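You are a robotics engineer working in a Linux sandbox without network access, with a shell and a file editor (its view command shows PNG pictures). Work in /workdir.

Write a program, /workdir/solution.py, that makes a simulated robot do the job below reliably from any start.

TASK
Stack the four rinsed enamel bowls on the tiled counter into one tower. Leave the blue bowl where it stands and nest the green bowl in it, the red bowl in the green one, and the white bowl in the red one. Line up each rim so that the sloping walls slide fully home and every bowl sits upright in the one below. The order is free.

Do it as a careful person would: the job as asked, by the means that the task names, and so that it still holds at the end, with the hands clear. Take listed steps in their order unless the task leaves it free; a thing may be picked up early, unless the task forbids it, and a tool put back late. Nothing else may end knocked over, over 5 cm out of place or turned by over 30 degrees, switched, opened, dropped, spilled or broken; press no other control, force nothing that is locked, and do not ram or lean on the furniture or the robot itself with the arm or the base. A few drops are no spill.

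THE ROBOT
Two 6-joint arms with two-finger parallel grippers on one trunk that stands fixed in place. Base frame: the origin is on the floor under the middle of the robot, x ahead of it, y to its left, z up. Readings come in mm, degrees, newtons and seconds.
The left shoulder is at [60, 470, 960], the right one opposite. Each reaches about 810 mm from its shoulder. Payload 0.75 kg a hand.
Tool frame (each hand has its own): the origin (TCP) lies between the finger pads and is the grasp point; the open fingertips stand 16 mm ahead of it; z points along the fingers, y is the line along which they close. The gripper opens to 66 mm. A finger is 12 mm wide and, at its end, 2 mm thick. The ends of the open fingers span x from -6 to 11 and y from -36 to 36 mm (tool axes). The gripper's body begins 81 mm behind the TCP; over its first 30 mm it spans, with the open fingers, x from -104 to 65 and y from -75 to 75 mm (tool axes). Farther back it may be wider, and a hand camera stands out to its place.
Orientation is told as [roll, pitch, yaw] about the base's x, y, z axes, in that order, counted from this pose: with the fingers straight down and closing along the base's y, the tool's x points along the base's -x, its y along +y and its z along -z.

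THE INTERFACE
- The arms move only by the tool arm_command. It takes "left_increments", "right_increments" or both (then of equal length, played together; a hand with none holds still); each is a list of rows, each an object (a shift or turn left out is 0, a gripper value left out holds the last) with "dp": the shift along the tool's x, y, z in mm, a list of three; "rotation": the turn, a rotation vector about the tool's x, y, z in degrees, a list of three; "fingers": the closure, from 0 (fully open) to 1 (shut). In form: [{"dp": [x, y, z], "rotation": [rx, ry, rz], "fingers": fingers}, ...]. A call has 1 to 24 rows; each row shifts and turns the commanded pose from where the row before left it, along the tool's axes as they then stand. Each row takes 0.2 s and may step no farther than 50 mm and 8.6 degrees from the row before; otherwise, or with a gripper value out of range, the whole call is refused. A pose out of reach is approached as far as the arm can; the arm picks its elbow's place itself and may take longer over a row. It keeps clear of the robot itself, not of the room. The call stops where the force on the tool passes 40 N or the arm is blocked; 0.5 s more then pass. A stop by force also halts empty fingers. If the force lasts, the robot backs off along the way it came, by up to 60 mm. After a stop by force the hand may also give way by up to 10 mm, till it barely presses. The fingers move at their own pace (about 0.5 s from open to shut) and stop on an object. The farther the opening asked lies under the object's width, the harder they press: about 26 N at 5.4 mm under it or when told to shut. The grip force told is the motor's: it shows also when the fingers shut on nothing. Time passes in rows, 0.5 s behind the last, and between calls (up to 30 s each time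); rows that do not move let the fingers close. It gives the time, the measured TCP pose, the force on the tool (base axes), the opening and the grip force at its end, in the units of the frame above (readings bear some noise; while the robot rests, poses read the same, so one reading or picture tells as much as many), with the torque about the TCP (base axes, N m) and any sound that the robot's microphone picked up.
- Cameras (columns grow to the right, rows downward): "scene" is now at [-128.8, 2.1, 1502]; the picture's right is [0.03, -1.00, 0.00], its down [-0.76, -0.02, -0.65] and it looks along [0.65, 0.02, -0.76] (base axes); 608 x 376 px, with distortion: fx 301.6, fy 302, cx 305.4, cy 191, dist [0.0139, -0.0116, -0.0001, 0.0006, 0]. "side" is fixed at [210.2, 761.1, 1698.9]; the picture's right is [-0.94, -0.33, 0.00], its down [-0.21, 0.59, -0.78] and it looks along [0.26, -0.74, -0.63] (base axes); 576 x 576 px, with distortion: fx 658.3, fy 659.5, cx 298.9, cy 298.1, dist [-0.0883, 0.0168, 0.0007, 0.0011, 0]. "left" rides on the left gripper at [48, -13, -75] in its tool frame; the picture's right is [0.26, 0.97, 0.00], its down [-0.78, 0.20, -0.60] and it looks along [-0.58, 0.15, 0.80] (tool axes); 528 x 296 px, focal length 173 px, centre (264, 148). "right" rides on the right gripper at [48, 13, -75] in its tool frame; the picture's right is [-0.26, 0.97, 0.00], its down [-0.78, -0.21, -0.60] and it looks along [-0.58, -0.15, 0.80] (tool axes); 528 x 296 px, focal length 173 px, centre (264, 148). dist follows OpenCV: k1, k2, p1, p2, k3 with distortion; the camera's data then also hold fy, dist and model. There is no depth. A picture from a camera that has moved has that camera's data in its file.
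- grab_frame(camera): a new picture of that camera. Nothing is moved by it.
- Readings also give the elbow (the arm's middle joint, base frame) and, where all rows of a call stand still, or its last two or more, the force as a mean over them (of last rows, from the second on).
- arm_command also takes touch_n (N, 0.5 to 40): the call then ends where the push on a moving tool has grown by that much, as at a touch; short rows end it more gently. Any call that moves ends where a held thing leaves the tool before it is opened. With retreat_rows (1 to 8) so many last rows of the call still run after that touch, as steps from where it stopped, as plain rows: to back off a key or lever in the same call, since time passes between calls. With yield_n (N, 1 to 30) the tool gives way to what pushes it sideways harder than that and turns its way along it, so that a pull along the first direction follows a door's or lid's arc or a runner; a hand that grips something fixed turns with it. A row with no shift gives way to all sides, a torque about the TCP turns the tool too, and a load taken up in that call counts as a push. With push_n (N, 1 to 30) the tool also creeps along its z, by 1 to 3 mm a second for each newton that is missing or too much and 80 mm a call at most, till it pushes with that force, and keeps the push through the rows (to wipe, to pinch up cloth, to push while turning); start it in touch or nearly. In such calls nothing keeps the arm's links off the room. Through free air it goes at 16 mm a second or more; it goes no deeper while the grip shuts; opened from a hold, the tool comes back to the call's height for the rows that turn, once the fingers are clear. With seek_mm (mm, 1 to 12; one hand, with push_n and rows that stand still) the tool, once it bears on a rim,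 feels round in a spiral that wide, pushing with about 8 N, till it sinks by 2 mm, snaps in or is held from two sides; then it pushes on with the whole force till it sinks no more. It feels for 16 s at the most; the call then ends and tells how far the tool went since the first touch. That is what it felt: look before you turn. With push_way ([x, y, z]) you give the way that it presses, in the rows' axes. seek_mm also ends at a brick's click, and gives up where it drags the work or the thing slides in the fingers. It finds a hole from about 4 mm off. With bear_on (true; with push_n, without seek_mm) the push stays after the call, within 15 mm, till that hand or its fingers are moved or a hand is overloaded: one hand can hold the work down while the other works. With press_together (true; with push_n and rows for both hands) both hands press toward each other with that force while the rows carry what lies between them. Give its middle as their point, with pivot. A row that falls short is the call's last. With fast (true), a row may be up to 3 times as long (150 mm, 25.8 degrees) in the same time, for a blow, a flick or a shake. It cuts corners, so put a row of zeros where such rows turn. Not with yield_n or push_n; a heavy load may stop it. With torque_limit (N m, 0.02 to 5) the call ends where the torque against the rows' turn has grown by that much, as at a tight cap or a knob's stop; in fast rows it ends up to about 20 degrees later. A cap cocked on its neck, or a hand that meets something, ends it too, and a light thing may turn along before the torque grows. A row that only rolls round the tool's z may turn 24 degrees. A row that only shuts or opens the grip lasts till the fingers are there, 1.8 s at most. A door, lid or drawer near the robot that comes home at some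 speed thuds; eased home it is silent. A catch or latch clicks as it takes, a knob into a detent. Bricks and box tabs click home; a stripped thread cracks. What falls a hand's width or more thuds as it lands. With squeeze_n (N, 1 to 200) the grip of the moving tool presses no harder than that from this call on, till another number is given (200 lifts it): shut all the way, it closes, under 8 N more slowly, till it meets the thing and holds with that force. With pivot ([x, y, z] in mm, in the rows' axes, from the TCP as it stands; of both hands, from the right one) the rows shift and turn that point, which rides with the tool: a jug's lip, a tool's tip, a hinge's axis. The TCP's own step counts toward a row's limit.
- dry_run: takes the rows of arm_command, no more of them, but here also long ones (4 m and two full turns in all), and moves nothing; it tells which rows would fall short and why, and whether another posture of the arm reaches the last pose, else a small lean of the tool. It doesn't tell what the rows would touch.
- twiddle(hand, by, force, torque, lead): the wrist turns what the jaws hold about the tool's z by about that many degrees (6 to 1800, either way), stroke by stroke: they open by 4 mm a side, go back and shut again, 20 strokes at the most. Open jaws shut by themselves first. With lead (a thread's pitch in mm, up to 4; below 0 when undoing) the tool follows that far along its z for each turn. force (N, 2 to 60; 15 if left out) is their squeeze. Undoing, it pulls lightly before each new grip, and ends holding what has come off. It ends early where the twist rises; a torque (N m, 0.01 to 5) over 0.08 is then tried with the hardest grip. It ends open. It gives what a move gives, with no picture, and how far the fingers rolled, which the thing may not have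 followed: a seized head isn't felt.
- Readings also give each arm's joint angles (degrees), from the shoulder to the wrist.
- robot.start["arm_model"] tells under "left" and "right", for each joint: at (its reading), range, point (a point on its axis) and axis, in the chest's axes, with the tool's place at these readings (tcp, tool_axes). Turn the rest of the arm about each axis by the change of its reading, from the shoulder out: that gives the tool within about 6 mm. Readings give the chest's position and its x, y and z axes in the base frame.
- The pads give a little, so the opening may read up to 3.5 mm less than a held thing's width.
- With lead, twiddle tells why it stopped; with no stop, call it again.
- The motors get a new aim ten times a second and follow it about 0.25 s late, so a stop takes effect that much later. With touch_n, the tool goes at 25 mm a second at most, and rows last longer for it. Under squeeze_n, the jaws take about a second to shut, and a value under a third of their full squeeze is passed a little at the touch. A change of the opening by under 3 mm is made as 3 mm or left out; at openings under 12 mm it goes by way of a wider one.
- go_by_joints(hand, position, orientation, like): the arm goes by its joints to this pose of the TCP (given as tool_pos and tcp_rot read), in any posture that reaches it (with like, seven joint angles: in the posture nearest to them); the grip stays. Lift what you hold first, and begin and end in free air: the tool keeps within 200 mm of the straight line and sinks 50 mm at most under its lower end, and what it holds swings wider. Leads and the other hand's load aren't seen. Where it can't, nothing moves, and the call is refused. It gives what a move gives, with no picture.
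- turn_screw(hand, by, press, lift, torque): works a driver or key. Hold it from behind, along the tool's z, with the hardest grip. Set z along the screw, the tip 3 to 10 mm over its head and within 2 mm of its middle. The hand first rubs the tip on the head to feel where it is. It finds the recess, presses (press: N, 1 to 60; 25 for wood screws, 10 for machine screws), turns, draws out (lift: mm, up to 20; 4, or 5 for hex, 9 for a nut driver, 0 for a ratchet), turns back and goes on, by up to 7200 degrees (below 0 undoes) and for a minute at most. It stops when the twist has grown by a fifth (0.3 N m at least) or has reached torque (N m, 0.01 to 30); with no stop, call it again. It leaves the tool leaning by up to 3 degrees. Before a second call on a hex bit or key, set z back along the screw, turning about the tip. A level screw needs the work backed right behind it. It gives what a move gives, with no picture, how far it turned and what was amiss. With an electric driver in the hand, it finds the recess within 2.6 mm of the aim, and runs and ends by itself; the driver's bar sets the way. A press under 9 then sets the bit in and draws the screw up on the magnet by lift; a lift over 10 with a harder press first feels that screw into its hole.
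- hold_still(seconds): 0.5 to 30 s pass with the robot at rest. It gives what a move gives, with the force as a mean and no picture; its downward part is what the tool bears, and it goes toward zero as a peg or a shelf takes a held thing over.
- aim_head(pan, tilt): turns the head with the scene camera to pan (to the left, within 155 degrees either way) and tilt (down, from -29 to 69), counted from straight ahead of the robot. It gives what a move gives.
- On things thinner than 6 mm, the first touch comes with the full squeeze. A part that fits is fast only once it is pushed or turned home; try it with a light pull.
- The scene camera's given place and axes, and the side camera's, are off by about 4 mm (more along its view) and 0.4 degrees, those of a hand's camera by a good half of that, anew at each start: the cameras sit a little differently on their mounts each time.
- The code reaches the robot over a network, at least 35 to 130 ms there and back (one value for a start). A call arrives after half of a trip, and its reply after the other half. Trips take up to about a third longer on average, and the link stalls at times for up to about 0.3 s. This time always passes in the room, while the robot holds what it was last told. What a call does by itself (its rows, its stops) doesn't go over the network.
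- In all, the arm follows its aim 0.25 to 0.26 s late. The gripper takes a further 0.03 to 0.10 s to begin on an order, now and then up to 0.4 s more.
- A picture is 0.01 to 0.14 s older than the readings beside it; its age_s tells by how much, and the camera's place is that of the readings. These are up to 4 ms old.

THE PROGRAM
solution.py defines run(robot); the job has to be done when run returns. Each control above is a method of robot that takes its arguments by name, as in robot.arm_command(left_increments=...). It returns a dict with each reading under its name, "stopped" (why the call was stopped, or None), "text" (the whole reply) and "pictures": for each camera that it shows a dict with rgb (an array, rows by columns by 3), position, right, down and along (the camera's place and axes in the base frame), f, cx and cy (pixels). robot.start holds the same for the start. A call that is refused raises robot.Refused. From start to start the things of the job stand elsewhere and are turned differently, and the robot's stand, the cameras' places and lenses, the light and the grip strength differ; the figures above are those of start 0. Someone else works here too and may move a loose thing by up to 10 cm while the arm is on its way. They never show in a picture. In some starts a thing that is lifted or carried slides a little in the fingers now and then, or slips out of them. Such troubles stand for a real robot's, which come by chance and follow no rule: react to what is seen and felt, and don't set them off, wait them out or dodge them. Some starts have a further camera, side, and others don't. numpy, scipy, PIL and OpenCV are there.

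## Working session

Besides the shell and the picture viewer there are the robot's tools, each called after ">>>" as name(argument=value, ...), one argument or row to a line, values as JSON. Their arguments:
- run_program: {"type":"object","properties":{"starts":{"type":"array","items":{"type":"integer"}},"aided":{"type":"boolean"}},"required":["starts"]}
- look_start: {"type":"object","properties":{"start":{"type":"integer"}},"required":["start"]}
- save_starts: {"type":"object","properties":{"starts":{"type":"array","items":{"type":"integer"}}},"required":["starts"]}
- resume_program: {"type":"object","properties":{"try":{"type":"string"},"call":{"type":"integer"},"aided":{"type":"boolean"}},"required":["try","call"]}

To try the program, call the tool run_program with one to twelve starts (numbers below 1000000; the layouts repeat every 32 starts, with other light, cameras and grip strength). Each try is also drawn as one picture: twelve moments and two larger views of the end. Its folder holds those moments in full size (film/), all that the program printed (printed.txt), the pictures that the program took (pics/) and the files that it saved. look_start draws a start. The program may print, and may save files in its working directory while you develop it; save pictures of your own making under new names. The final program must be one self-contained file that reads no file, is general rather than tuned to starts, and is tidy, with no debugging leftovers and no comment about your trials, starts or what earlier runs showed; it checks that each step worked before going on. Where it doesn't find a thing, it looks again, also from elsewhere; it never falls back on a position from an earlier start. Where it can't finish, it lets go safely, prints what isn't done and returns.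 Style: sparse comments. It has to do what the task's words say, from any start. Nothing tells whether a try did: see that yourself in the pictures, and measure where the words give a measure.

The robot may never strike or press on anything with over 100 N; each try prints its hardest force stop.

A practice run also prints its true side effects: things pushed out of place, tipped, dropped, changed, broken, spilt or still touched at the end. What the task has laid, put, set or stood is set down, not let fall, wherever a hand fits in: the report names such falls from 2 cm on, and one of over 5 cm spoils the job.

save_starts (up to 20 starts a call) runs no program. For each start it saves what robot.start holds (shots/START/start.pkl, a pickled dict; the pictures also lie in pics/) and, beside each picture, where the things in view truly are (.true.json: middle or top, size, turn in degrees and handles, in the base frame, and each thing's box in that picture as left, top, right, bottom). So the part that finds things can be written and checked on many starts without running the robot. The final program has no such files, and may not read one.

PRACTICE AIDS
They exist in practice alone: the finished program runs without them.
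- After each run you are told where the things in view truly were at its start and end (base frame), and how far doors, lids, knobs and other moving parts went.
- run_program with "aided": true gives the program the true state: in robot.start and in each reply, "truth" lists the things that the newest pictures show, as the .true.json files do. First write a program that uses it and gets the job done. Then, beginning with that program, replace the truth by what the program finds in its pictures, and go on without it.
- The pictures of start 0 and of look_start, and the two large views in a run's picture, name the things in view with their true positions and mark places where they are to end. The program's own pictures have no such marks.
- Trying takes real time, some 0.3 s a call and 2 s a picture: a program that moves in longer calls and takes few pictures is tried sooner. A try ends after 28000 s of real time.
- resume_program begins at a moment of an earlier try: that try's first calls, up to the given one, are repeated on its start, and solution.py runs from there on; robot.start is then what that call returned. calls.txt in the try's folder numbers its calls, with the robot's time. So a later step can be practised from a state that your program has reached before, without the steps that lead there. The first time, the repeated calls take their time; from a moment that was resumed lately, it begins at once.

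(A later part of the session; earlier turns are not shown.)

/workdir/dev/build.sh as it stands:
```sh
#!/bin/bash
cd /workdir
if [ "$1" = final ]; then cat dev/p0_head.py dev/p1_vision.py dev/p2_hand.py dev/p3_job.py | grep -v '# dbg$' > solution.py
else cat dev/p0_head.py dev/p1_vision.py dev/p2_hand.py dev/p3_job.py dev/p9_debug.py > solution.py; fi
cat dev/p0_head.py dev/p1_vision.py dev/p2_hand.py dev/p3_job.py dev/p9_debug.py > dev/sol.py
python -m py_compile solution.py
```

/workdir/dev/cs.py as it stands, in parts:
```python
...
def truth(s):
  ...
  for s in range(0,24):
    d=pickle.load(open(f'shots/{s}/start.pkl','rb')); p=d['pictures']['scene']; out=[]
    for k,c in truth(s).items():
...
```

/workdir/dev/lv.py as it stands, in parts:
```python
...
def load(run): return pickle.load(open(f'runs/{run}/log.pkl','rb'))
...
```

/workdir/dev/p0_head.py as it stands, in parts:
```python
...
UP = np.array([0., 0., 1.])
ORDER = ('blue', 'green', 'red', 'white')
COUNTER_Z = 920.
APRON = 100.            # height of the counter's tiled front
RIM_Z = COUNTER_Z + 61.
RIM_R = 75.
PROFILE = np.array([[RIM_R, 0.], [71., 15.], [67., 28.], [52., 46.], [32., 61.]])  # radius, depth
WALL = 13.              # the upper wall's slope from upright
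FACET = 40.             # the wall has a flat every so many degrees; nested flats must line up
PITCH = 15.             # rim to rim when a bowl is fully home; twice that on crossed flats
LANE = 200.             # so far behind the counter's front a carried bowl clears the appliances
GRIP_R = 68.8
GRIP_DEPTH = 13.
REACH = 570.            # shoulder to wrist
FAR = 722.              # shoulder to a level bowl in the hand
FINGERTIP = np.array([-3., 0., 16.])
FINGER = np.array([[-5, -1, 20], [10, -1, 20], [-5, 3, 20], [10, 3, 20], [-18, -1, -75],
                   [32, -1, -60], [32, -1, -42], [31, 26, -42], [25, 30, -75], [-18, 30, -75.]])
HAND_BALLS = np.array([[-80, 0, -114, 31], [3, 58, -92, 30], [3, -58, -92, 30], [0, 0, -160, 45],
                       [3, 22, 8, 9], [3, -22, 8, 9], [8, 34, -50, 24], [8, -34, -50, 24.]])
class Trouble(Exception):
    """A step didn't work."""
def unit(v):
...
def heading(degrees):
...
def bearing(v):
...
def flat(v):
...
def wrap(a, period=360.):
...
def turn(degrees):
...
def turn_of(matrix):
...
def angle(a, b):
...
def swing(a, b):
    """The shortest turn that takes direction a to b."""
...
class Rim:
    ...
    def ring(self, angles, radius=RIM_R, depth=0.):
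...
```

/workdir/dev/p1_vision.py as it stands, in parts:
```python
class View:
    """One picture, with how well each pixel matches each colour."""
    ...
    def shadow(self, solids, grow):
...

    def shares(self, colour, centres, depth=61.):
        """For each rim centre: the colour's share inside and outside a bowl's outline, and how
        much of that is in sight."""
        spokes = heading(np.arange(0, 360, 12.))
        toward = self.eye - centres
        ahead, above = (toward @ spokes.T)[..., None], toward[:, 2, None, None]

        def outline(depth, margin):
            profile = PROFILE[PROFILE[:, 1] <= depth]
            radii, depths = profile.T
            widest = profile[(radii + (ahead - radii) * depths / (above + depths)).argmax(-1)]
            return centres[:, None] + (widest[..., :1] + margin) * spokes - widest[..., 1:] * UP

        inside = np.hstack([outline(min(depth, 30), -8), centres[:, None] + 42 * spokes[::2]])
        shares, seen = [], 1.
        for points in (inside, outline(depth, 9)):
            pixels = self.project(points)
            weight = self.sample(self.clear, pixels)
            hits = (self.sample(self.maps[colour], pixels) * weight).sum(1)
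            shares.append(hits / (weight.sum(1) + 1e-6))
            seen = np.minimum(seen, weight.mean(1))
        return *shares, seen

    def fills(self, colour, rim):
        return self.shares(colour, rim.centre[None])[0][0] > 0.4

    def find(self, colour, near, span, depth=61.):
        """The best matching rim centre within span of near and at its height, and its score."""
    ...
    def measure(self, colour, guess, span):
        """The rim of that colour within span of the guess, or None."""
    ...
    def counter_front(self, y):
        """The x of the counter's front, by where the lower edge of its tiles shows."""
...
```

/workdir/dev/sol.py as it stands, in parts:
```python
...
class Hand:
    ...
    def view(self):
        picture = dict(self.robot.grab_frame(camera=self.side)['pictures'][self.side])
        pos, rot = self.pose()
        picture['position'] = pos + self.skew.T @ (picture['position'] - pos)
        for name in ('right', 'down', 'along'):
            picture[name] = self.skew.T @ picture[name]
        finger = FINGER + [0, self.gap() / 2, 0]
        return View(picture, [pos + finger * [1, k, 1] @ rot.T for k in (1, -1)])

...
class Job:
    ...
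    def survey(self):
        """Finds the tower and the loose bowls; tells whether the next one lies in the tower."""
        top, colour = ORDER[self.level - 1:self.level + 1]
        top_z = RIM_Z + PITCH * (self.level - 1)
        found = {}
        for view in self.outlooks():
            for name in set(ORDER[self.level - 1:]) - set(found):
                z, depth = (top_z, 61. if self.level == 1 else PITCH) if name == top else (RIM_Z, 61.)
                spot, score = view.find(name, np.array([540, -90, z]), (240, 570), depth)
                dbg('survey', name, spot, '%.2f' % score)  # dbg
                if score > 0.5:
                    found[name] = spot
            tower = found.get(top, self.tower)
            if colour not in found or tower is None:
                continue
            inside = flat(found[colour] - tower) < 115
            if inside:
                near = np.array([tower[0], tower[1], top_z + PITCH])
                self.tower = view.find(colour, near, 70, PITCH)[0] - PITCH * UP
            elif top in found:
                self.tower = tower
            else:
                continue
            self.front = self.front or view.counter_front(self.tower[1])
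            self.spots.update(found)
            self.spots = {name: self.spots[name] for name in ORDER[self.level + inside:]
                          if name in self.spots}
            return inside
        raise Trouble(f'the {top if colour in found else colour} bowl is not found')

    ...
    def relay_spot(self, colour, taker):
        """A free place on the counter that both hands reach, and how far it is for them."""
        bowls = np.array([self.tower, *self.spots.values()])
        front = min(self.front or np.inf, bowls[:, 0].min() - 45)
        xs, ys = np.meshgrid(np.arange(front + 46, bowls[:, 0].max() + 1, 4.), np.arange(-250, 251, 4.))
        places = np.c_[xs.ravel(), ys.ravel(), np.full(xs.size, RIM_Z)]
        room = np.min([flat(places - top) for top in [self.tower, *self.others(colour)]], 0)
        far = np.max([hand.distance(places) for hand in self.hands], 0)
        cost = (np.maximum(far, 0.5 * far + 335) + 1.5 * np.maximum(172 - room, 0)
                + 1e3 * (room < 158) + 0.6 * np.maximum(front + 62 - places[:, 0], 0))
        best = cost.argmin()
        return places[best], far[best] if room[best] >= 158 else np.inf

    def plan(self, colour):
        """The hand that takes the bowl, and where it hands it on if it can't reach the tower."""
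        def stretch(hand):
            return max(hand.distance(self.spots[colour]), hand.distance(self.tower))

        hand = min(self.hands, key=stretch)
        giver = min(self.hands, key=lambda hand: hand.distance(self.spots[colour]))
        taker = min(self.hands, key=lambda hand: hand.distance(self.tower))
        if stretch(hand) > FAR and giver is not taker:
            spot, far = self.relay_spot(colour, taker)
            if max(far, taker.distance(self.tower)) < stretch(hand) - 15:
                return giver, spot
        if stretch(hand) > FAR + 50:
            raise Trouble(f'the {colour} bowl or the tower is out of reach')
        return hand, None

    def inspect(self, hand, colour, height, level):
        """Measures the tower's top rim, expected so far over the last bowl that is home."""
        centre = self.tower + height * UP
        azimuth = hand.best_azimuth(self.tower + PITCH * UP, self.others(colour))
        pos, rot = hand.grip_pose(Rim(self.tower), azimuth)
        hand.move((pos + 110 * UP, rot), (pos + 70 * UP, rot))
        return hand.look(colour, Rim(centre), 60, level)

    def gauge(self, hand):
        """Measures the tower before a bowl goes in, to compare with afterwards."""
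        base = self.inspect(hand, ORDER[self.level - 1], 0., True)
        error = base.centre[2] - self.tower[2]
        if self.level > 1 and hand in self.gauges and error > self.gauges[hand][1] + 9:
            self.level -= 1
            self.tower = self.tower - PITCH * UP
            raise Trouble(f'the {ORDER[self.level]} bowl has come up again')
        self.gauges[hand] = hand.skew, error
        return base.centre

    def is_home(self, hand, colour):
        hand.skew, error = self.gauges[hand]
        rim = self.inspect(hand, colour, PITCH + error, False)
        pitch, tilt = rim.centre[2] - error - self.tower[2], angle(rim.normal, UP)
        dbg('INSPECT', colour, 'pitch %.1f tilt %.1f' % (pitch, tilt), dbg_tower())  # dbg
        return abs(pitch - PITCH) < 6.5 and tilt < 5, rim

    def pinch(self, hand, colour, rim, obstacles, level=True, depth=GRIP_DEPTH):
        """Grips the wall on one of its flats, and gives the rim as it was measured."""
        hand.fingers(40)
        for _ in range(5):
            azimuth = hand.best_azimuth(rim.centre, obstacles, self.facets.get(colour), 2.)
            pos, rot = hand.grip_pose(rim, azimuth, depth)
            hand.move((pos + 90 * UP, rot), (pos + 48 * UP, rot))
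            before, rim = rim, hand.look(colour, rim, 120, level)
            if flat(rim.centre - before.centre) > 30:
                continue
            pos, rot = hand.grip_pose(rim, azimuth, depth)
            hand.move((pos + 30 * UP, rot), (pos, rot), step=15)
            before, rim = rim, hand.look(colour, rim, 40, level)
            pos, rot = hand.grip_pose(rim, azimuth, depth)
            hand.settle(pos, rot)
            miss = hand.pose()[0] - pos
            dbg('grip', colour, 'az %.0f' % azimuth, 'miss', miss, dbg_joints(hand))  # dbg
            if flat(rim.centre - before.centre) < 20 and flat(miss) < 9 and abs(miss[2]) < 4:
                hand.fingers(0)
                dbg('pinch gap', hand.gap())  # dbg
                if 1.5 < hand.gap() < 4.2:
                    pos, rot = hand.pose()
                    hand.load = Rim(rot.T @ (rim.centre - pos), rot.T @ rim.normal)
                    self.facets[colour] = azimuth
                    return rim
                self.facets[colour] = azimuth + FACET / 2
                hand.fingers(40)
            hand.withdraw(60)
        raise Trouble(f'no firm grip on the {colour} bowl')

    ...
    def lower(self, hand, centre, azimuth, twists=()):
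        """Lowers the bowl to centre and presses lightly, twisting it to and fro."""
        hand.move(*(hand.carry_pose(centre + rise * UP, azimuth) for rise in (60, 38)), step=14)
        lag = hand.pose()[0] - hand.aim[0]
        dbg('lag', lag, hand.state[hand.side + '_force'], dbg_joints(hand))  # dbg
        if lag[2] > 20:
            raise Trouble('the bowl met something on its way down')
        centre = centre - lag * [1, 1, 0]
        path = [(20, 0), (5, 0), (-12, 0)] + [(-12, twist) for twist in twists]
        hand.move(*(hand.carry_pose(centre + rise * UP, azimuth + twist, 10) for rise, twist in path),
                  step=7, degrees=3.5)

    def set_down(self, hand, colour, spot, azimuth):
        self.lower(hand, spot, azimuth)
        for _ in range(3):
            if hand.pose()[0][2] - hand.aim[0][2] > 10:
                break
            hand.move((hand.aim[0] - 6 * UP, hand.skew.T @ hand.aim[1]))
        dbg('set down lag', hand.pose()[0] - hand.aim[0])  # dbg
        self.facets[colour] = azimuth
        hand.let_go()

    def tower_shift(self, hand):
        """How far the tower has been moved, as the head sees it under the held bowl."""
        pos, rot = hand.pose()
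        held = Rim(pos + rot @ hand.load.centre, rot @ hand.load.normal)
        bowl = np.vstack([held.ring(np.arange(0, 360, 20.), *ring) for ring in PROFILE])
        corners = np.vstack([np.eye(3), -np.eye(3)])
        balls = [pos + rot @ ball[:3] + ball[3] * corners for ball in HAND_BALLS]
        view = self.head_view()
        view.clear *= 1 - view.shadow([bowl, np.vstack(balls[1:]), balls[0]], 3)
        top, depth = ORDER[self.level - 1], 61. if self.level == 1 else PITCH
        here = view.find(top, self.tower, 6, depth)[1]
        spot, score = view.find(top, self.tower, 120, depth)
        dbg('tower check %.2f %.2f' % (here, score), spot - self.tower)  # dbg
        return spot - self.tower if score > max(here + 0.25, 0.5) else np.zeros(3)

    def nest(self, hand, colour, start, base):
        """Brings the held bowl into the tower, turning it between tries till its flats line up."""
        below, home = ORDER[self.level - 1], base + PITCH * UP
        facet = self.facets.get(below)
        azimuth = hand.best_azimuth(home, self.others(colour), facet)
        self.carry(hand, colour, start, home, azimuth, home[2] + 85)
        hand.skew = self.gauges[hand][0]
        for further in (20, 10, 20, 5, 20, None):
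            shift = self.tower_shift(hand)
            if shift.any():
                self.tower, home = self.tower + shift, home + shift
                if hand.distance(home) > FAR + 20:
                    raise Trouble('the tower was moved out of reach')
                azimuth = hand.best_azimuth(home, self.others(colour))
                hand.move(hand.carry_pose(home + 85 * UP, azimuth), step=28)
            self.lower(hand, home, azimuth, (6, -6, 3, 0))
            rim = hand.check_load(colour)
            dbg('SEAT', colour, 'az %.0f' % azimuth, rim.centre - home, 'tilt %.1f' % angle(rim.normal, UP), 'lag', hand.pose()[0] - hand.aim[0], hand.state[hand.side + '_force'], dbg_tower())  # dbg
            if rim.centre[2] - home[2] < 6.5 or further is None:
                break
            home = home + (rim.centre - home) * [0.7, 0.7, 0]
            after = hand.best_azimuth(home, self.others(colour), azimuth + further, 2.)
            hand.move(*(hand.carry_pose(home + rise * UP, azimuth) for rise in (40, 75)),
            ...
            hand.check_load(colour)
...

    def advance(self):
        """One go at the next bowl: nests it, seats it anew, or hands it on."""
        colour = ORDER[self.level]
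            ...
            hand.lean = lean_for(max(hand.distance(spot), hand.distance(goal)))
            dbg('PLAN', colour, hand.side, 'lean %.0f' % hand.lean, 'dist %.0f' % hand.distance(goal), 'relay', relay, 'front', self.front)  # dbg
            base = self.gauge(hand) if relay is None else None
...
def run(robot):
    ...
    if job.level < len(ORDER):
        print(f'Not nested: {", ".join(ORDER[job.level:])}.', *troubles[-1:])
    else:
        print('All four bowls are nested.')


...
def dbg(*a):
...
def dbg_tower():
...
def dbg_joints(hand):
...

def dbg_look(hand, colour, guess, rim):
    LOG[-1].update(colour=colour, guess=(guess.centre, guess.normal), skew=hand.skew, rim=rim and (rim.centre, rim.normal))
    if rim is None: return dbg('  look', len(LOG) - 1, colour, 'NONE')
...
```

View /workdir/v.png

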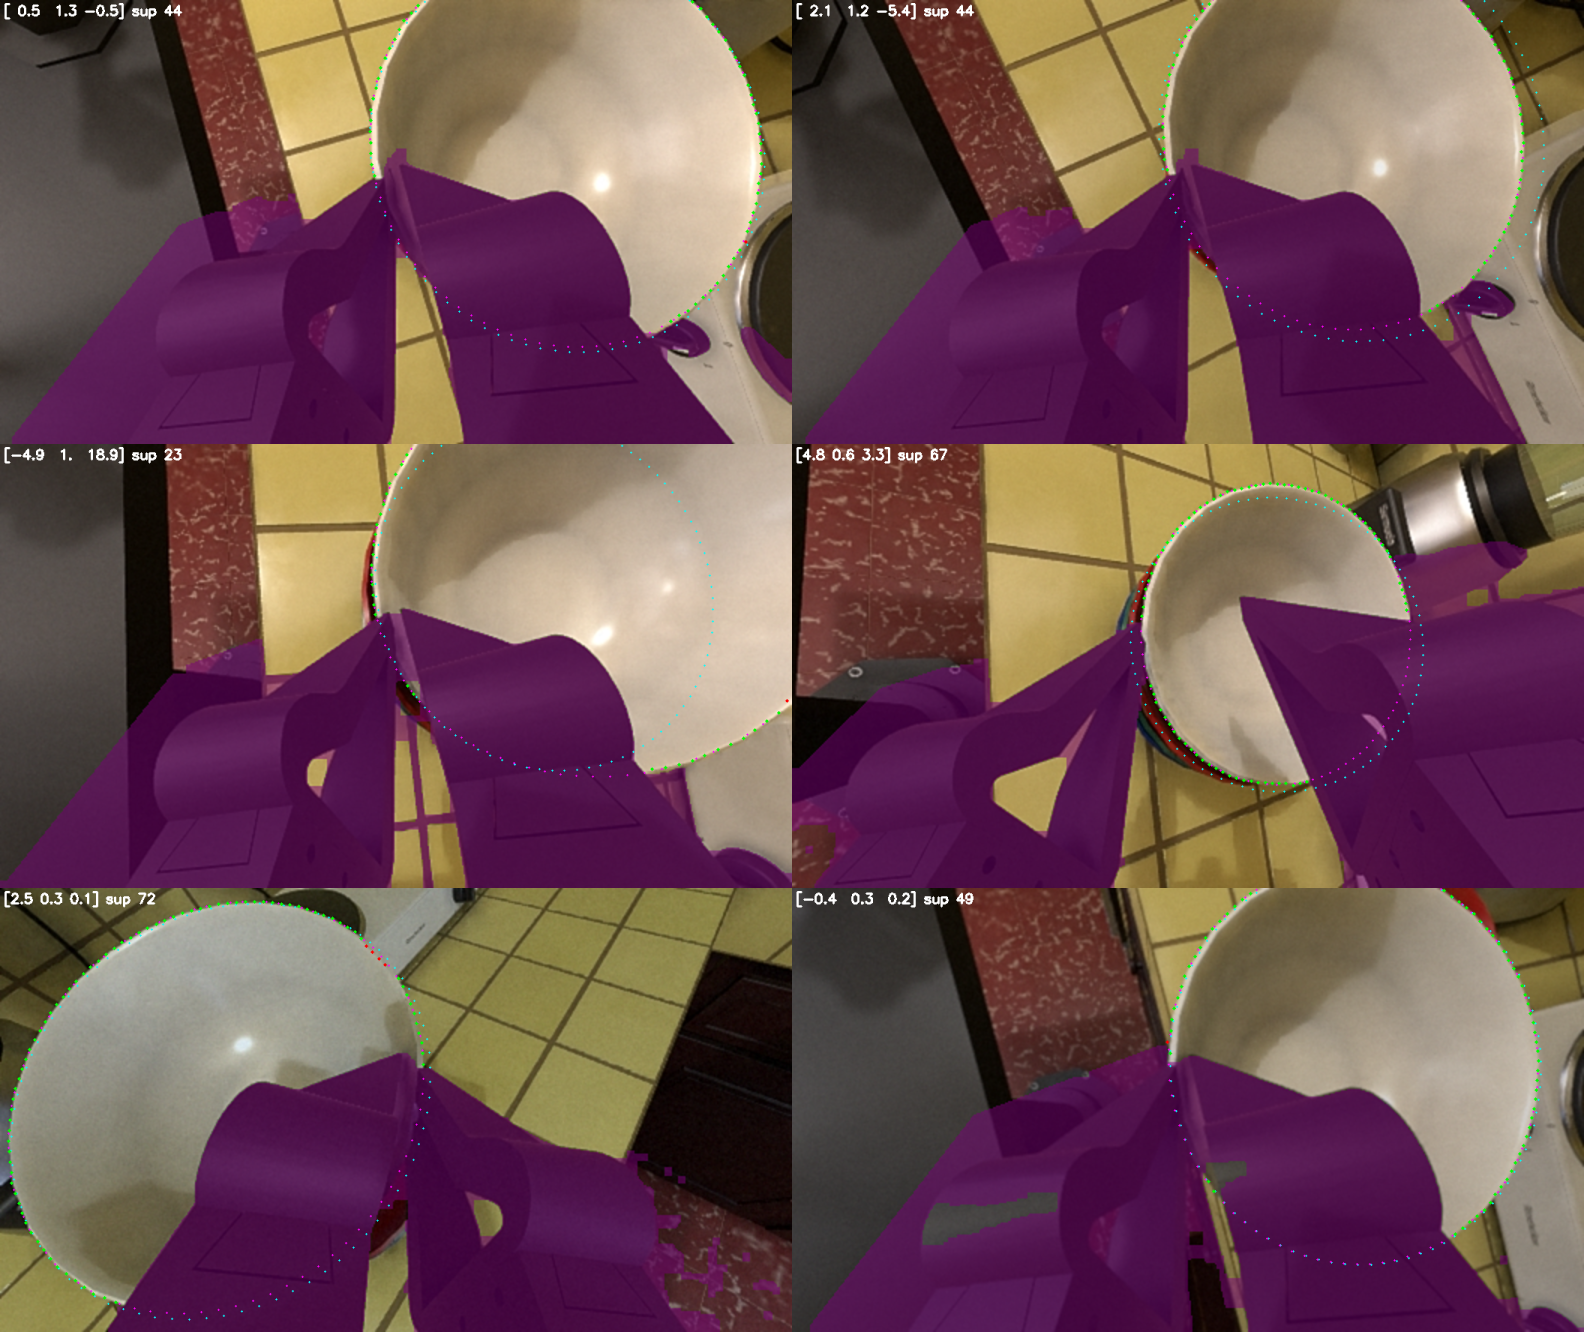

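```bash
cd /workdir && sed -i 's/rim.centre\[None\])\[0\]\[0\] > 0.4/rim.centre[None])[0][0] > 0.3/' dev/p1_vision.py && cat > dev/p2_hand.py <<'E'


class Hand:
    """One arm. A pose is (position, rotation matrix), with the wrist's known skew taken out."""

    def __init__(self, robot, side):
        self.robot, self.side, self.state = robot, side, robot.start
        self.sign = 1 if side == 'right' else -1
        self.shoulder = np.array([60., -470. * self.sign, 960.])
        self.reach = REACH
        self.skew = np.eye(3)   # from the true orientation to the one that the motors tell
        self.aim = self.told()
        self.lean = 35.
        self.load = None        # the held bowl's rim, in the tool frame
        self.firm = False       # the held bowl sits deep in the fingers
        self.astride = False    # the fingers may be down in a bowl
        self.parked = False

    def told(self):
        rot = Rotation.from_euler('xyz', self.state[self.side + '_tcp_rot'], degrees=True)
        return np.array(self.state[self.side + '_tool_pos']), rot.as_matrix() * [-1, 1, -1]

    def pose(self):
        pos, rot = self.told()
        return pos, self.skew.T @ rot

    def lag(self):
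        return self.told()[0] - self.aim[0]

    def gap(self):
        return self.state[self.side + '_finger_gap']

    def distance(self, point):
        return flat(point - self.shoulder)

    def wrist(self, pos, rot):
        return pos - 200 * self.skew @ rot[:, 2] - self.shoulder

    def wrist_joints(self, pos, rot):
        """The wrist's bend, and its roll counted the way that turns the camera on top."""
        wrist, rot = self.wrist(pos, rot), self.skew @ rot
        length = np.linalg.norm(wrist)
        slope = np.arcsin(wrist[2] / length) - np.arccos(min((length - 3500 / length) / 600, 1))
        forearm = np.cos(slope) * heading(bearing(wrist)) + np.sin(slope) * UP
        hinge = rot.T @ np.cross(forearm, rot[:, 2])
        roll = np.degrees(np.arctan2(self.sign * hinge[0], hinge[1]))
        return angle(forearm, rot[:, 2]), (roll + 90) % 360 - 90

    def drawn_in(self, pos, rot):
        wrist = self.wrist(pos, rot)
        excess = flat(wrist) - np.sqrt(max(self.reach ** 2 - wrist[2] ** 2, 0))
        return pos - max(excess, 0) * heading(bearing(wrist)), rot

    def send(self, rows):
        self.parked = False
        for i in range(0, len(rows), 24):
            try:
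                self.state = self.robot.arm_command(**{self.side + '_increments': rows[i:i + 24]})
            except self.robot.Refused:
                self.aim = self.told()
                raise
            if self.state['stopped']:
                self.aim = self.told()
                stretched = np.linalg.norm(self.wrist(*self.pose())) > self.reach - 15
                if stretched and 'force' in self.state['stopped']:  # there friction reads as force
                    self.reach = max(self.reach - 8, REACH - 24)
                raise Trouble(self.state['stopped'])

    def move(self, *poses, step=40., degrees=7.):
        rows = []
        for pose in poses:
            pos, rot = self.aim[0], self.skew.T @ self.aim[1]
            goal = self.drawn_in(*pose)
            shift, spin = goal[0] - pos, turn_of(goal[1] @ rot.T)
            count = int(max(np.linalg.norm(shift) / step, np.linalg.norm(spin) / degrees)) + 1
            for part in np.arange(1, count + 1) / count:
                to_pos, to_rot = self.drawn_in(pos + part * shift, turn(part * spin) @ rot)
                at_pos, at_rot = self.aim
                dp = at_rot.T @ (to_pos - at_pos)
                dp *= min(1, 49 / (np.linalg.norm(dp) + 1e-9))
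                self.aim = at_pos + at_rot @ dp, self.skew @ to_rot
                rows.append({'dp': dp.tolist(), 'rotation': turn_of(at_rot.T @ self.aim[1]).tolist()})
        self.send(rows)

    def nudge(self, *shifts, spin=np.eye(3)):
        self.move(*((self.aim[0] + shift, spin @ self.skew.T @ self.aim[1]) for shift in shifts), step=15)

    def settle(self, pos, rot):
        """Makes up for the joints' friction; the height comes last and from above."""
        for count in range(7):
            at_pos, at_rot = self.pose()
            miss, spin = pos - at_pos, rot @ at_rot.T
            if count < 3 and (flat(miss) > 4.5 or np.linalg.norm(turn_of(spin)) > 2.5):
                self.nudge(miss * [1, 1, 0], spin=spin)
            elif miss[2] < -1.5:
                self.nudge(miss[2] * UP)
            elif miss[2] > 3.5:
                self.nudge((miss[2] + 40) * UP, (miss[2] + 4) * UP)
            else:
                return flat(miss) < 9
        return False

    def fingers(self, gap):
        self.send([{'fingers': 1 - gap / 66}, {}])

    def view(self):
        picture = dict(self.robot.grab_frame(camera=self.side)['pictures'][self.side])
        pos, rot = self.pose()
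        picture['position'] = pos + self.skew.T @ (picture['position'] - pos)
        for name in ('right', 'down', 'along'):
            picture[name] = self.skew.T @ picture[name]
        finger = FINGER + [0, self.gap() / 2, 0]
        return View(picture, [pos + finger * [1, k, 1] @ rot.T for k in (1, -1)])

    def look(self, colour, guess, span, level):
        """Measures a rim. One known to be level also tells how the wrist is skewed."""
        rim = self.view().measure(colour, guess, span)
        dbg_look(self, colour, guess, rim, span)  # dbg
        if (rim is None or angle(rim.normal, UP) > (13 if level else 45)
                or abs(rim.centre[2] - guess.centre[2]) > (30 if level else 50)):
            raise Trouble(f'the {colour} bowl is not seen standing where it was')
        if not level:
            return rim
        pos, skew = self.pose()[0], swing(UP, rim.normal)
        self.skew = self.skew @ skew
        return Rim(pos + skew.T @ (rim.centre - pos))

    def grip_pose(self, rim, azimuth, depth=GRIP_DEPTH):
        """The fingers astride the wall, leaning along it; azimuth points from them to the middle."""
        inward, wall = heading(azimuth), np.radians(WALL)
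        down = np.sin(wall) * inward - np.cos(wall) * UP
        across = self.sign * (np.cos(wall) * inward + np.sin(wall) * UP)
        ahead = np.cross(across, down)
        rot = np.c_[ahead, across, down] @ turn([0, self.lean, 0])
        pos = -GRIP_R * inward + depth / np.cos(wall) * down + 5 * ahead - rot @ FINGERTIP
        tilt = swing(UP, rim.normal)
        return rim.centre + tilt @ pos, tilt @ rot

    def carry_pose(self, centre, azimuth, nod=0.):
        """The held bowl at centre, its far side nod degrees down, or as nearly so as reach allows."""
        rot = self.grip_pose(Rim(centre), azimuth)[1]
        rot = turn(nod * heading(azimuth + 90)) @ swing(rot @ self.load.normal, UP) @ rot
        axis = heading(bearing(centre - self.shoulder) - 90)
        for tilt in np.arange(0, 14.1, 0.5):
            pose = centre - turn(tilt * axis) @ rot @ self.load.centre, turn(tilt * axis) @ rot
            if np.linalg.norm(self.wrist(*pose)) <= self.reach:
                break
        return pose

    @staticmethod
    def room(pos, rot, obstacles):
        """The hand's clearance from bowls with these rim centres."""
        balls = pos + HAND_BALLS[:, :3] @ rot.T
        return min([(np.hypot(np.maximum(flat(balls - top) - RIM_R, 0),
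                              np.maximum(balls[:, 2] - top[2], 0)) - HAND_BALLS[:, 3]).min()
                    for top in obstacles], default=99.)

    def best_azimuth(self, rim, obstacles, dislike=lambda azimuth: 0.):
        """Where round the rim the hand has reach, room and a sound wrist."""
        def cost(azimuth):
            pos, rot = self.grip_pose(rim, azimuth)
            bend, roll = self.wrist_joints(pos, rot)
            housing = pos + rot @ HAND_BALLS[0, :3]
            return (max(np.linalg.norm(self.wrist(pos, rot)) - self.reach + 6, 0) / 3
                    + max(roll - 156, 0) ** 2 / 12 + max(28 - bend, 0) / 2
                    + max(22 - self.room(pos, rot, obstacles), 0) / 2
                    + max(housing[0] - rim.centre[0], 0) / 4
                    + abs(self.sign * (azimuth - facing) + 46) / 25 + dislike(azimuth))

        facing = bearing(rim.centre - self.shoulder)
        return min(facing + self.sign * np.arange(-90, 41.), key=cost)

    def take(self, rim):
        pos, rot = self.pose()
        self.load = Rim(rot.T @ (rim.centre - pos), rot.T @ rim.normal)
        self.firm = (self.load.centre - FINGERTIP) @ self.load.normal > 7

    def held(self):
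        pos, rot = self.pose()
        return Rim(pos + rot @ self.load.centre, rot @ self.load.normal)

    def check_load(self, colour):
        """Measures how the bowl hangs in the fingers, and gives its rim."""
        if self.gap() < 1.5:
            raise Trouble(f'the {colour} bowl slipped out')
        guess, view = self.held(), self.view()
        rim = view.measure(colour, guess, 25)
        dbg_look(self, colour, guess, rim, 25)  # dbg
        if rim is None:
            self.firm = self.firm and self.gap() < 4.5 and view.fills(colour, guess)
        elif np.linalg.norm(rim.centre - guess.centre) > 40 or angle(rim.normal, guess.normal) > 15:
            self.firm = False
        else:
            self.take(rim)
        return rim or guess

    def withdraw(self):
        """Rises along the wall that the fingers straddle."""
        pos, rot = self.pose()
        self.move((pos + 60 * unit(UP - rot[2, 1] * rot[:, 1]), rot), step=15)
        self.astride = False

    def let_go(self):
        pos, rot = self.pose()
        self.move((pos + UP, rot))      # stop pressing first
        self.load = None
        self.fingers(24)
        self.withdraw()

    def park(self):
        if not self.parked:
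            self.skew, self.lean = np.eye(3), 20.
            pos, rot = self.pose()
            self.move((np.r_[pos[:2], max(pos[2], 1120)], rot),
                      self.grip_pose(Rim([340, -540 * self.sign, 1150]), 0))
            self.parked = True
E
cat > dev/p3_job.py <<'E'


def off_flat(facet, leeway):
    """A cost for azimuths that miss the flats, if one of these is known."""
    return lambda azimuth: 0. if facet is None else (wrap(azimuth - facet, FACET) / leeway) ** 2


class Job:
    def __init__(self, robot):
        self.robot = robot
        self.hands = [Hand(robot, side) for side in ('right', 'left')]
        self.level = 1          # bowls in the tower, all of them home
        self.spots = {}         # rim centres of the loose bowls, by the head camera
        self.tower = None       # the same for the tower's top
        self.front = None       # the counter's front edge
        self.facets = {}        # for a bowl, an azimuth that meets a flat
        self.gauges = {}        # for a hand, its skew and its error in height at the tower
        self.refuge = None      # where and how the held bowl can be set down

    def head_view(self):
        return View(self.robot.grab_frame(camera='scene')['pictures']['scene'])

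    def outlooks(self):
        for pan in (-5, -28, 22):
            self.robot.aim_head(pan=pan, tilt=42)
            yield self.head_view()
        self.robot.aim_head(pan=-5, tilt=42)
        for hand in self.hands:
            for y in (-400, -100):
                hand.lean = 48.
                hand.move(hand.grip_pose(Rim([480, y * hand.sign, 1160]), -30 * hand.sign))
                view = hand.view()
                hand.park()
                yield view

    def survey(self):
        """Finds the tower and the loose bowls; tells whether the next one lies in the tower."""
        top, colour = ORDER[self.level - 1:self.level + 1]
        top_z, found = RIM_Z + PITCH * (self.level - 1), {}
        for view in self.outlooks():
            self.front = self.front or view.counter_front(0.)
            x, span = (self.front + 170, (190, 570)) if self.front else (540, (240, 570))
            for name in set(ORDER[self.level - 1:]) - set(found):
                z, depth = (top_z, self.top_depth()) if name == top else (RIM_Z, BOWL_HEIGHT)
                spot, score = view.find(name, np.array([x, -90, z]), span, depth)
                dbg('survey', name, spot, '%.2f' % score)  # dbg
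                if score > (0.45 if name == 'blue' else 0.6):
                    found[name] = spot
            if top in found and colour in found:
                self.tower = found.pop(top)
                self.spots.update(found)
                return False
            if top not in found and self.tower is not None:
                spot, score = view.find(colour, self.tower + 25 * UP, 120, PITCH)
                dbg('survey inside', colour, spot, '%.2f' % score)  # dbg
                if score > 0.45:
                    if flat(spot - self.tower) > 50:
                        self.tower = spot - 25 * UP
                    self.spots.pop(colour, None)
                    return True
        raise Trouble(f'the {top if colour in found else colour} bowl is not found')

    def top_depth(self):
        return BOWL_HEIGHT if self.level == 1 else PITCH

    def others(self, colour):
        return [spot for name, spot in self.spots.items() if name != colour]

    def relay_spot(self, colour):
        """A free place on the counter that both hands reach, and how far it is for them."""
        bowls = np.array([self.tower, *self.spots.values()])
        front = min(self.front or np.inf, bowls[:, 0].min() - 45)
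        xs, ys = np.meshgrid(front + np.arange(46, LANE, 4.), np.arange(-250, 251, 4.))
        places = np.c_[xs.ravel(), ys.ravel(), np.full(xs.size, RIM_Z)]
        room = np.min([flat(places - top) for top in [self.tower, *self.others(colour)]], 0)
        far = np.max([hand.distance(places) for hand in self.hands], 0)
        cost = (np.maximum(far, 0.5 * far + 335) + 1.5 * np.maximum(172 - room, 0)
                + 1e3 * (room < 158) + 0.6 * np.maximum(front + 62 - places[:, 0], 0))
        best = cost.argmin()
        return places[best], far[best] if room[best] >= 158 else np.inf

    def plan(self, colour):
        """The hand that takes the bowl, and where it hands it on if it can't reach the tower."""
        def stretch(hand):
            return max(hand.distance(self.spots[colour]), hand.distance(self.tower))

        hand = min(self.hands, key=stretch)
        giver = min(self.hands, key=lambda hand: hand.distance(self.spots[colour]))
        taker = min(self.hands, key=lambda hand: hand.distance(self.tower))
        if stretch(hand) > FAR and giver is not taker:
            spot, far = self.relay_spot(colour)
            if max(far, taker.distance(self.tower)) < stretch(hand) - 15:
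                return giver, spot
        if stretch(hand) > FAR + 60:
            raise Trouble(f'the {colour} bowl or the tower is out of reach')
        return hand, None

    def inspect(self, hand, colour, height, level):
        """Measures the tower's top rim, expected so far over the last bowl that is home."""
        azimuth = hand.best_azimuth(Rim(self.tower + PITCH * UP), self.others(colour))
        pos, rot = hand.grip_pose(Rim(self.tower), azimuth)
        rise = 75 if level else 95
        hand.move((pos + (rise + 40) * UP, rot), (pos + rise * UP, rot))
        return hand.look(colour, Rim(self.tower + height * UP), 110, level)

    def gauge(self, hand):
        """Measures the tower before a bowl goes in, to compare with afterwards."""
        base = self.inspect(hand, ORDER[self.level - 1], 0., True).centre
        error = base[2] - self.tower[2]
        if flat(base - self.tower) > 35:
            raise Trouble('the tower was moved')
        if self.level > 1 and hand in self.gauges and error > self.gauges[hand][1] + 9:
            self.level -= 1
            self.tower = self.tower - PITCH * UP
            raise Trouble(f'the {ORDER[self.level]} bowl has come up again')
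        self.gauges[hand] = hand.skew, error
        return base

    def pinch(self, hand, colour, rim, floor=None):
        """Grips the wall on a flat; in the tower, no deeper than floor, the next rim's height."""
        def height(azimuth):
            return np.inf if floor is None else rim.ring(azimuth + 180)[2] - floor

        def dislike(azimuth):
            return off_flat(self.facets.get(colour), 2.)(azimuth) + max(14 - height(azimuth), 0)

        def target():
            return hand.grip_pose(rim, azimuth, np.clip(height(azimuth) - 2, 8, GRIP_DEPTH))

        level = floor is None
        obstacles = self.others(colour) + [self.tower] * level
        hand.fingers(40)
        for _ in range(6):
            azimuth = hand.best_azimuth(rim, obstacles, dislike)
            pos, rot = target()
            back = 15 * unit(hand.shoulder - pos)
            hand.move((pos + back + 100 * UP, rot), (pos + 60 * UP, rot))
            before, rim = rim, hand.look(colour, rim, 120, level)
            if flat(rim.centre - before.centre) > 30:
                continue
            pos, rot = target()
            pos, hand.astride = pos - hand.lag() * [0, 0, 1], True
            hand.move((pos + 30 * UP, rot), (pos + 6 * UP, rot), step=15)
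            before, rim = rim, hand.look(colour, rim, 110, level)
            if flat(rim.centre - before.centre) < 15 and hand.settle(*target()):
                dbg('grip', colour, 'az %.0f' % azimuth, 'miss', hand.pose()[0] - target()[0], dbg_joints(hand))  # dbg
                hand.fingers(0)
                dbg('pinch gap', hand.gap())  # dbg
                if 1.5 < hand.gap() < 4.2:
                    hand.take(rim)
                    self.facets[colour] = azimuth
                    self.refuge = np.r_[rim.centre[:2], rim.centre[2] if level else floor + PITCH], azimuth
                    return
                self.facets[colour] = azimuth + FACET / 2
                hand.fingers(40)
            else: dbg('no settle', hand.pose()[0] - target()[0], dbg_joints(hand))  # dbg
            hand.withdraw()
        raise Trouble(f'no firm grip on the {colour} bowl')

    def low_way(self, hand, colour, goal, azimuth):
        """Steps toward goal, as (rim centre, azimuth), as far as a bowl held low has room."""
        start, first = self.refuge
        obstacles = [self.tower, *self.others(colour)]
        count = int(flat(goal - start) / 22) + 1
        way = []
        for part in np.arange(1, count + 1) / count:
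            place, turned = start + part * (goal - start) * [1, 1, 0], first + part * (azimuth - first)
            place[0] = min(place[0], (self.front or np.inf) + LANE)
            if (min(flat(place - top) for top in obstacles) < 2 * RIM_R + 20
                    or hand.room(*hand.carry_pose(place + 20 * UP, turned), obstacles) < 15):
                break
            way.append((place, turned))
        return way

    def carry(self, hand, colour, goal, azimuth):
        """Brings the bowl over goal, low for as long as it can be, so that a slip is a short fall."""
        def move_low(way):
            hand.move(*(hand.carry_pose(place + 45 * UP, turned) for place, turned in way), step=24)
            self.refuge = way[-1]
            hand.check_load(colour)
            if not hand.firm:
                raise Trouble(f'the {colour} bowl slid in the fingers')

        move_low([self.refuge])
        if self.tower_shift(hand).any():
            raise Trouble('the tower was moved')
        way = self.low_way(hand, colour, goal, azimuth)
        if way:
            move_low(way)
        place, turned = self.refuge
        if flat(goal - place) > 5:
            height = self.tower[2] + BOWL_HEIGHT + 40
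            hand.move(hand.carry_pose(np.r_[place[:2], height], turned),
                      hand.carry_pose(np.r_[goal[:2], height], azimuth), step=30)
            self.refuge = goal, azimuth
            hand.check_load(colour)

    def lower(self, hand, centre, azimuth, twists=()):
        """Lowers the bowl to centre and presses lightly, twisting it to and fro."""
        stages = [[(45, 0)], [(18, 0)], [(2, 0), (-11, 0)] + [(-11, twist) for twist in twists]]
        shift = np.zeros(3)
        for stage in stages:
            hand.move(*(hand.carry_pose(centre + shift + rise * UP, azimuth + twist, 3. * (rise < 40))
                        for rise, twist in stage), step=10, degrees=3.5)
            dbg('  stage', stage[0][0], 'lag', hand.lag(), 'off', hand.held().centre - centre, hand.state[hand.side + '_force'], dbg_joints(hand))  # dbg
            if stage is stages[0] and hand.lag()[2] > 20:
                raise Trouble('the bowl met something on its way down')
            shift += np.clip(centre - hand.held().centre, -6, 6) * [1, 1, 0]

    def set_down(self, hand, colour):
        self.lower(hand, *self.refuge)
        for _ in range(3):
            if hand.lag()[2] > 10:
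                break
            hand.nudge(-5 * UP)
        dbg('set down lag', hand.lag())  # dbg
        self.facets[colour] = self.refuge[1]
        hand.let_go()

    def tower_shift(self, hand):
        """How far the tower has been moved, as the head sees it past the held bowl."""
        pos, rot = hand.pose()
        bowl = np.vstack([hand.held().ring(np.arange(0, 360, 20.), *ring) for ring in PROFILE])
        corners = np.vstack([np.eye(3), -np.eye(3)])
        balls = [pos + rot @ ball[:3] + ball[3] * corners for ball in HAND_BALLS]
        view = self.head_view()
        view.clear *= 1 - view.shadow([bowl, np.vstack(balls[1:]), balls[0]], 3)
        (_, here), (spot, score) = (view.find(ORDER[self.level - 1], self.tower, span, self.top_depth())
                                    for span in (6, 120))
        dbg('tower check %.2f %.2f' % (here, score), spot - self.tower)  # dbg
        return (spot - self.tower) * (score > max(here + 0.25, 0.5))

    def nest(self, hand, colour, home):
        """Lowers the held bowl into the tower, turning it between tries till the flats line up."""
        below = ORDER[self.level - 1]
        hand.skew = self.gauges[hand][0]
        for further in (20, 10, 20, 5, None):
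            azimuth = self.refuge[1]
            self.lower(hand, home, azimuth, (6, -6, 3, 0))
            rim = hand.check_load(colour)
            dbg('SEAT', colour, 'az %.0f' % azimuth, rim.centre - home, 'tilt %.1f' % angle(rim.normal, UP), 'lag', hand.lag(), hand.state[hand.side + '_force'], dbg_tower())  # dbg
            if rim.centre[2] - home[2] < 0.7 * PITCH or not hand.firm or further is None:
                break
            self.facets[below] = azimuth + further
            self.lift_and_turn(hand, colour, home, 2.)
        self.facets[colour] = azimuth
        hand.let_go()

    def seat_azimuth(self, hand, colour, home, leeway):
        facet = self.facets.get(ORDER[self.level - 1])
        return hand.best_azimuth(Rim(home), self.others(colour), off_flat(facet, leeway))

    def lift_and_turn(self, hand, colour, home, leeway):
        before, after = self.refuge[1], self.seat_azimuth(hand, colour, home, leeway)
        hand.move(hand.carry_pose(home + 62 * UP, before), hand.carry_pose(home + 62 * UP, after), step=14)
        self.refuge = home, after
        hand.check_load(colour)

    def fetch(self, hand, colour):
        """Takes a bowl from the counter into the tower."""
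        home = self.gauge(hand) + PITCH * UP
        self.pinch(hand, colour, Rim(self.spots[colour]))
        self.carry(hand, colour, home, self.seat_azimuth(hand, colour, home, 4.))
        shift = self.tower_shift(hand)
        if shift.any():
            self.tower, home = self.tower + shift, home + shift
            self.refuge = home, self.seat_azimuth(hand, colour, home, 4.)
            hand.move(hand.carry_pose(home + 85 * UP, self.refuge[1]), step=30)
        self.nest(hand, colour, home)
        del self.spots[colour]

    def hand_on(self, hand, colour, place):
        self.pinch(hand, colour, Rim(self.spots[colour]))
        place = np.r_[place[:2], self.refuge[0][2]]
        self.carry(hand, colour, place, hand.best_azimuth(Rim(place), [self.tower, *self.others(colour)]))
        self.set_down(hand, colour)

    def see_home(self, hand, colour):
        """Measures how the bowl sits in the tower, and seats it anew till it is home."""
        for tries_left in (3, 2, 1, 0):
            hand.skew, error = self.gauges.setdefault(hand, (np.eye(3), 0.))
            rim = self.inspect(hand, colour, PITCH + error, False)
            floor, tilt = self.tower[2] + error, angle(rim.normal, UP)
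            dbg('INSPECT', colour, 'pitch %.1f tilt %.1f' % (rim.centre[2] - floor, tilt), dbg_tower())  # dbg
            if abs(rim.centre[2] - floor - PITCH) < 6.5 and tilt < 4.5:
                self.tower, self.level = self.tower + PITCH * UP, self.level + 1
                return
            if tries_left:
                home = np.r_[(rim.centre - 45 * rim.normal)[:2], floor + PITCH]
                self.pinch(hand, colour, rim, floor)
                self.facets.setdefault(ORDER[self.level - 1], self.facets[colour] + FACET / 2)
                self.lift_and_turn(hand, colour, home, 2.)
                self.nest(hand, colour, home)
        raise Trouble(f'the {colour} bowl does not slide home')

    def advance(self):
        """One go at the next bowl: nests it, seats it anew, or hands it on."""
        colour = ORDER[self.level]
        if self.survey():
            hand = min(self.gauges or self.hands, key=lambda hand: hand.distance(self.tower))
            hand.lean = lean_for(hand.distance(self.tower))
            return self.see_home(hand, colour)
        hand, relay = self.plan(colour)
        goal = self.tower if relay is None else relay
        hand.lean = lean_for(max(hand.distance(self.spots[colour]), hand.distance(goal)))
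        dbg('PLAN', colour, hand.side, 'lean %.0f' % hand.lean, 'dist %.0f' % hand.distance(goal), 'relay', relay, 'front', self.front)  # dbg
        if relay is not None:
            return self.hand_on(hand, colour, relay)
        self.fetch(hand, colour)
        self.see_home(hand, colour)

    def clear_hands(self):
        """Sets down what is still held, and parks both hands."""
        for hand in self.hands:
            if hand.load is not None and hand.gap() > 1.5:
                place, azimuth = self.refuge
                at = hand.held().centre
                if flat(at - place) > 15:
                    height = max(at[2], self.tower[2] + BOWL_HEIGHT + 40)
                    hand.move(*(hand.carry_pose(np.r_[to[:2], height], azimuth) for to in (at, place)), step=20)
                self.set_down(hand, ORDER[self.level])
            if hand.astride:
                hand.let_go()
            hand.park()


def lean_for(distance):
    return np.interp(distance, (620, 700), (35, 48))


def run(robot):
    job = Job(robot)
    level, setbacks = 1, 0
    for _ in range(30):
        try:
            job.clear_hands()
            if job.level == len(ORDER) or setbacks > 5:
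                break
            job.advance()
        except (Trouble, robot.Refused) as trouble:
            dbg('TROUBLE', trouble)  # dbg
            print(f'Setback: {trouble}.')
            setbacks += 1
        if job.level > level:
            level, setbacks = job.level, 0
    if job.level < len(ORDER):
        print(f'Not nested: {", ".join(ORDER[job.level:])}.')
    else:
        print('All four bowls are nested.')
E
python - <<'E'
p='dev/p0_head.py'; s=open(p).read()
s=s.replace("RIM_Z = COUNTER_Z + 61.","BOWL_HEIGHT = 61.\nRIM_Z = COUNTER_Z + BOWL_HEIGHT")
open(p,'w').write(s)
p='dev/p1_vision.py'; s=open(p).read()
s=s.replace("depth=61.","depth=BOWL_HEIGHT")
open(p,'w').write(s)
p='dev/p9_debug.py'; s=open(p).read()
s=s.replace("def dbg_look(hand, colour, guess, rim):","def dbg_look(hand, colour, guess, rim, span):").replace("LOG[-1].update(colour=colour,","LOG[-1].update(span=span, colour=colour,")
open(p,'w').write(s)
E
dev/build.sh; python - <<'E'
import sys; sys.path.insert(0,'dev')
from sol import *
from cs import truth
for s in range(24):
    d=pickle.load(open(f'shots/{s}/start.pkl','rb')); T=truth(s); v=View(d['pictures']['scene'])
    print(s,v.counter_front(0.),v.counter_front(T['blue'][1]),[round(float(v.find(c,np.array([540,-90,RIM_Z]),(240,570))[1]),2) for c in ORDER],end=' | ' if s%2==0 else '\n')
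E
```

```text
0 438.0 438.0 [0.77, 0.92, 0.97, 0.73] | 1 428.0 430.0 [0.73, 0.62, 0.67, 0.96]
2 434.0 434.0 [0.7, 0.57, 0.92, 0.96] | 3 386.0 386.0 [0.74, 0.82, 0.97, 0.97]
4 384.0 384.0 [0.67, 0.65, 0.56, 0.95] | 5 428.0 428.0 [0.71, 0.84, 0.95, 0.85]
6 484.0 484.0 [0.73, 0.94, 0.93, 0.98] | 7 330.0 330.0 [0.74, 0.95, 0.96, 0.91]
8 436.0 436.0 [0.82, 0.98, 0.98, 0.79] | 9 378.0 378.0 [0.73, 0.88, 0.87, 0.91]
10 334.0 334.0 [0.75, 0.92, 0.96, 0.66] | 11 446.0 446.0 [0.68, 0.95, 0.59, 0.78]
12 476.0 476.0 [0.66, 0.68, 0.42, 0.8] | 13 444.0 444.0 [0.32, 0.69, 0.49, 0.55]
14 334.0 334.0 [0.64, 0.74, 0.69, 0.95] | 15 328.0 330.0 [0.57, 0.86, 0.87, 0.97]
16 384.0 384.0 [0.75, 0.91, 0.91, 0.99] | 17 432.0 432.0 [0.47, 0.8, 0.31, 0.87]
18 436.0 436.0 [0.46, 0.66, 0.61, 0.47] | 19 436.0 436.0 [0.71, 0.92, 0.94, 0.97]
20 338.0 338.0 [0.7, 0.72, 0.94, 0.82] | 21 338.0 338.0 [0.74, 0.91, 0.93, 0.92]
22 482.0 482.0 [0.62, 0.92, 0.46, 0.8] | 23 440.0 440.0 [0.62, 0.96, 0.52, 0.99]
```

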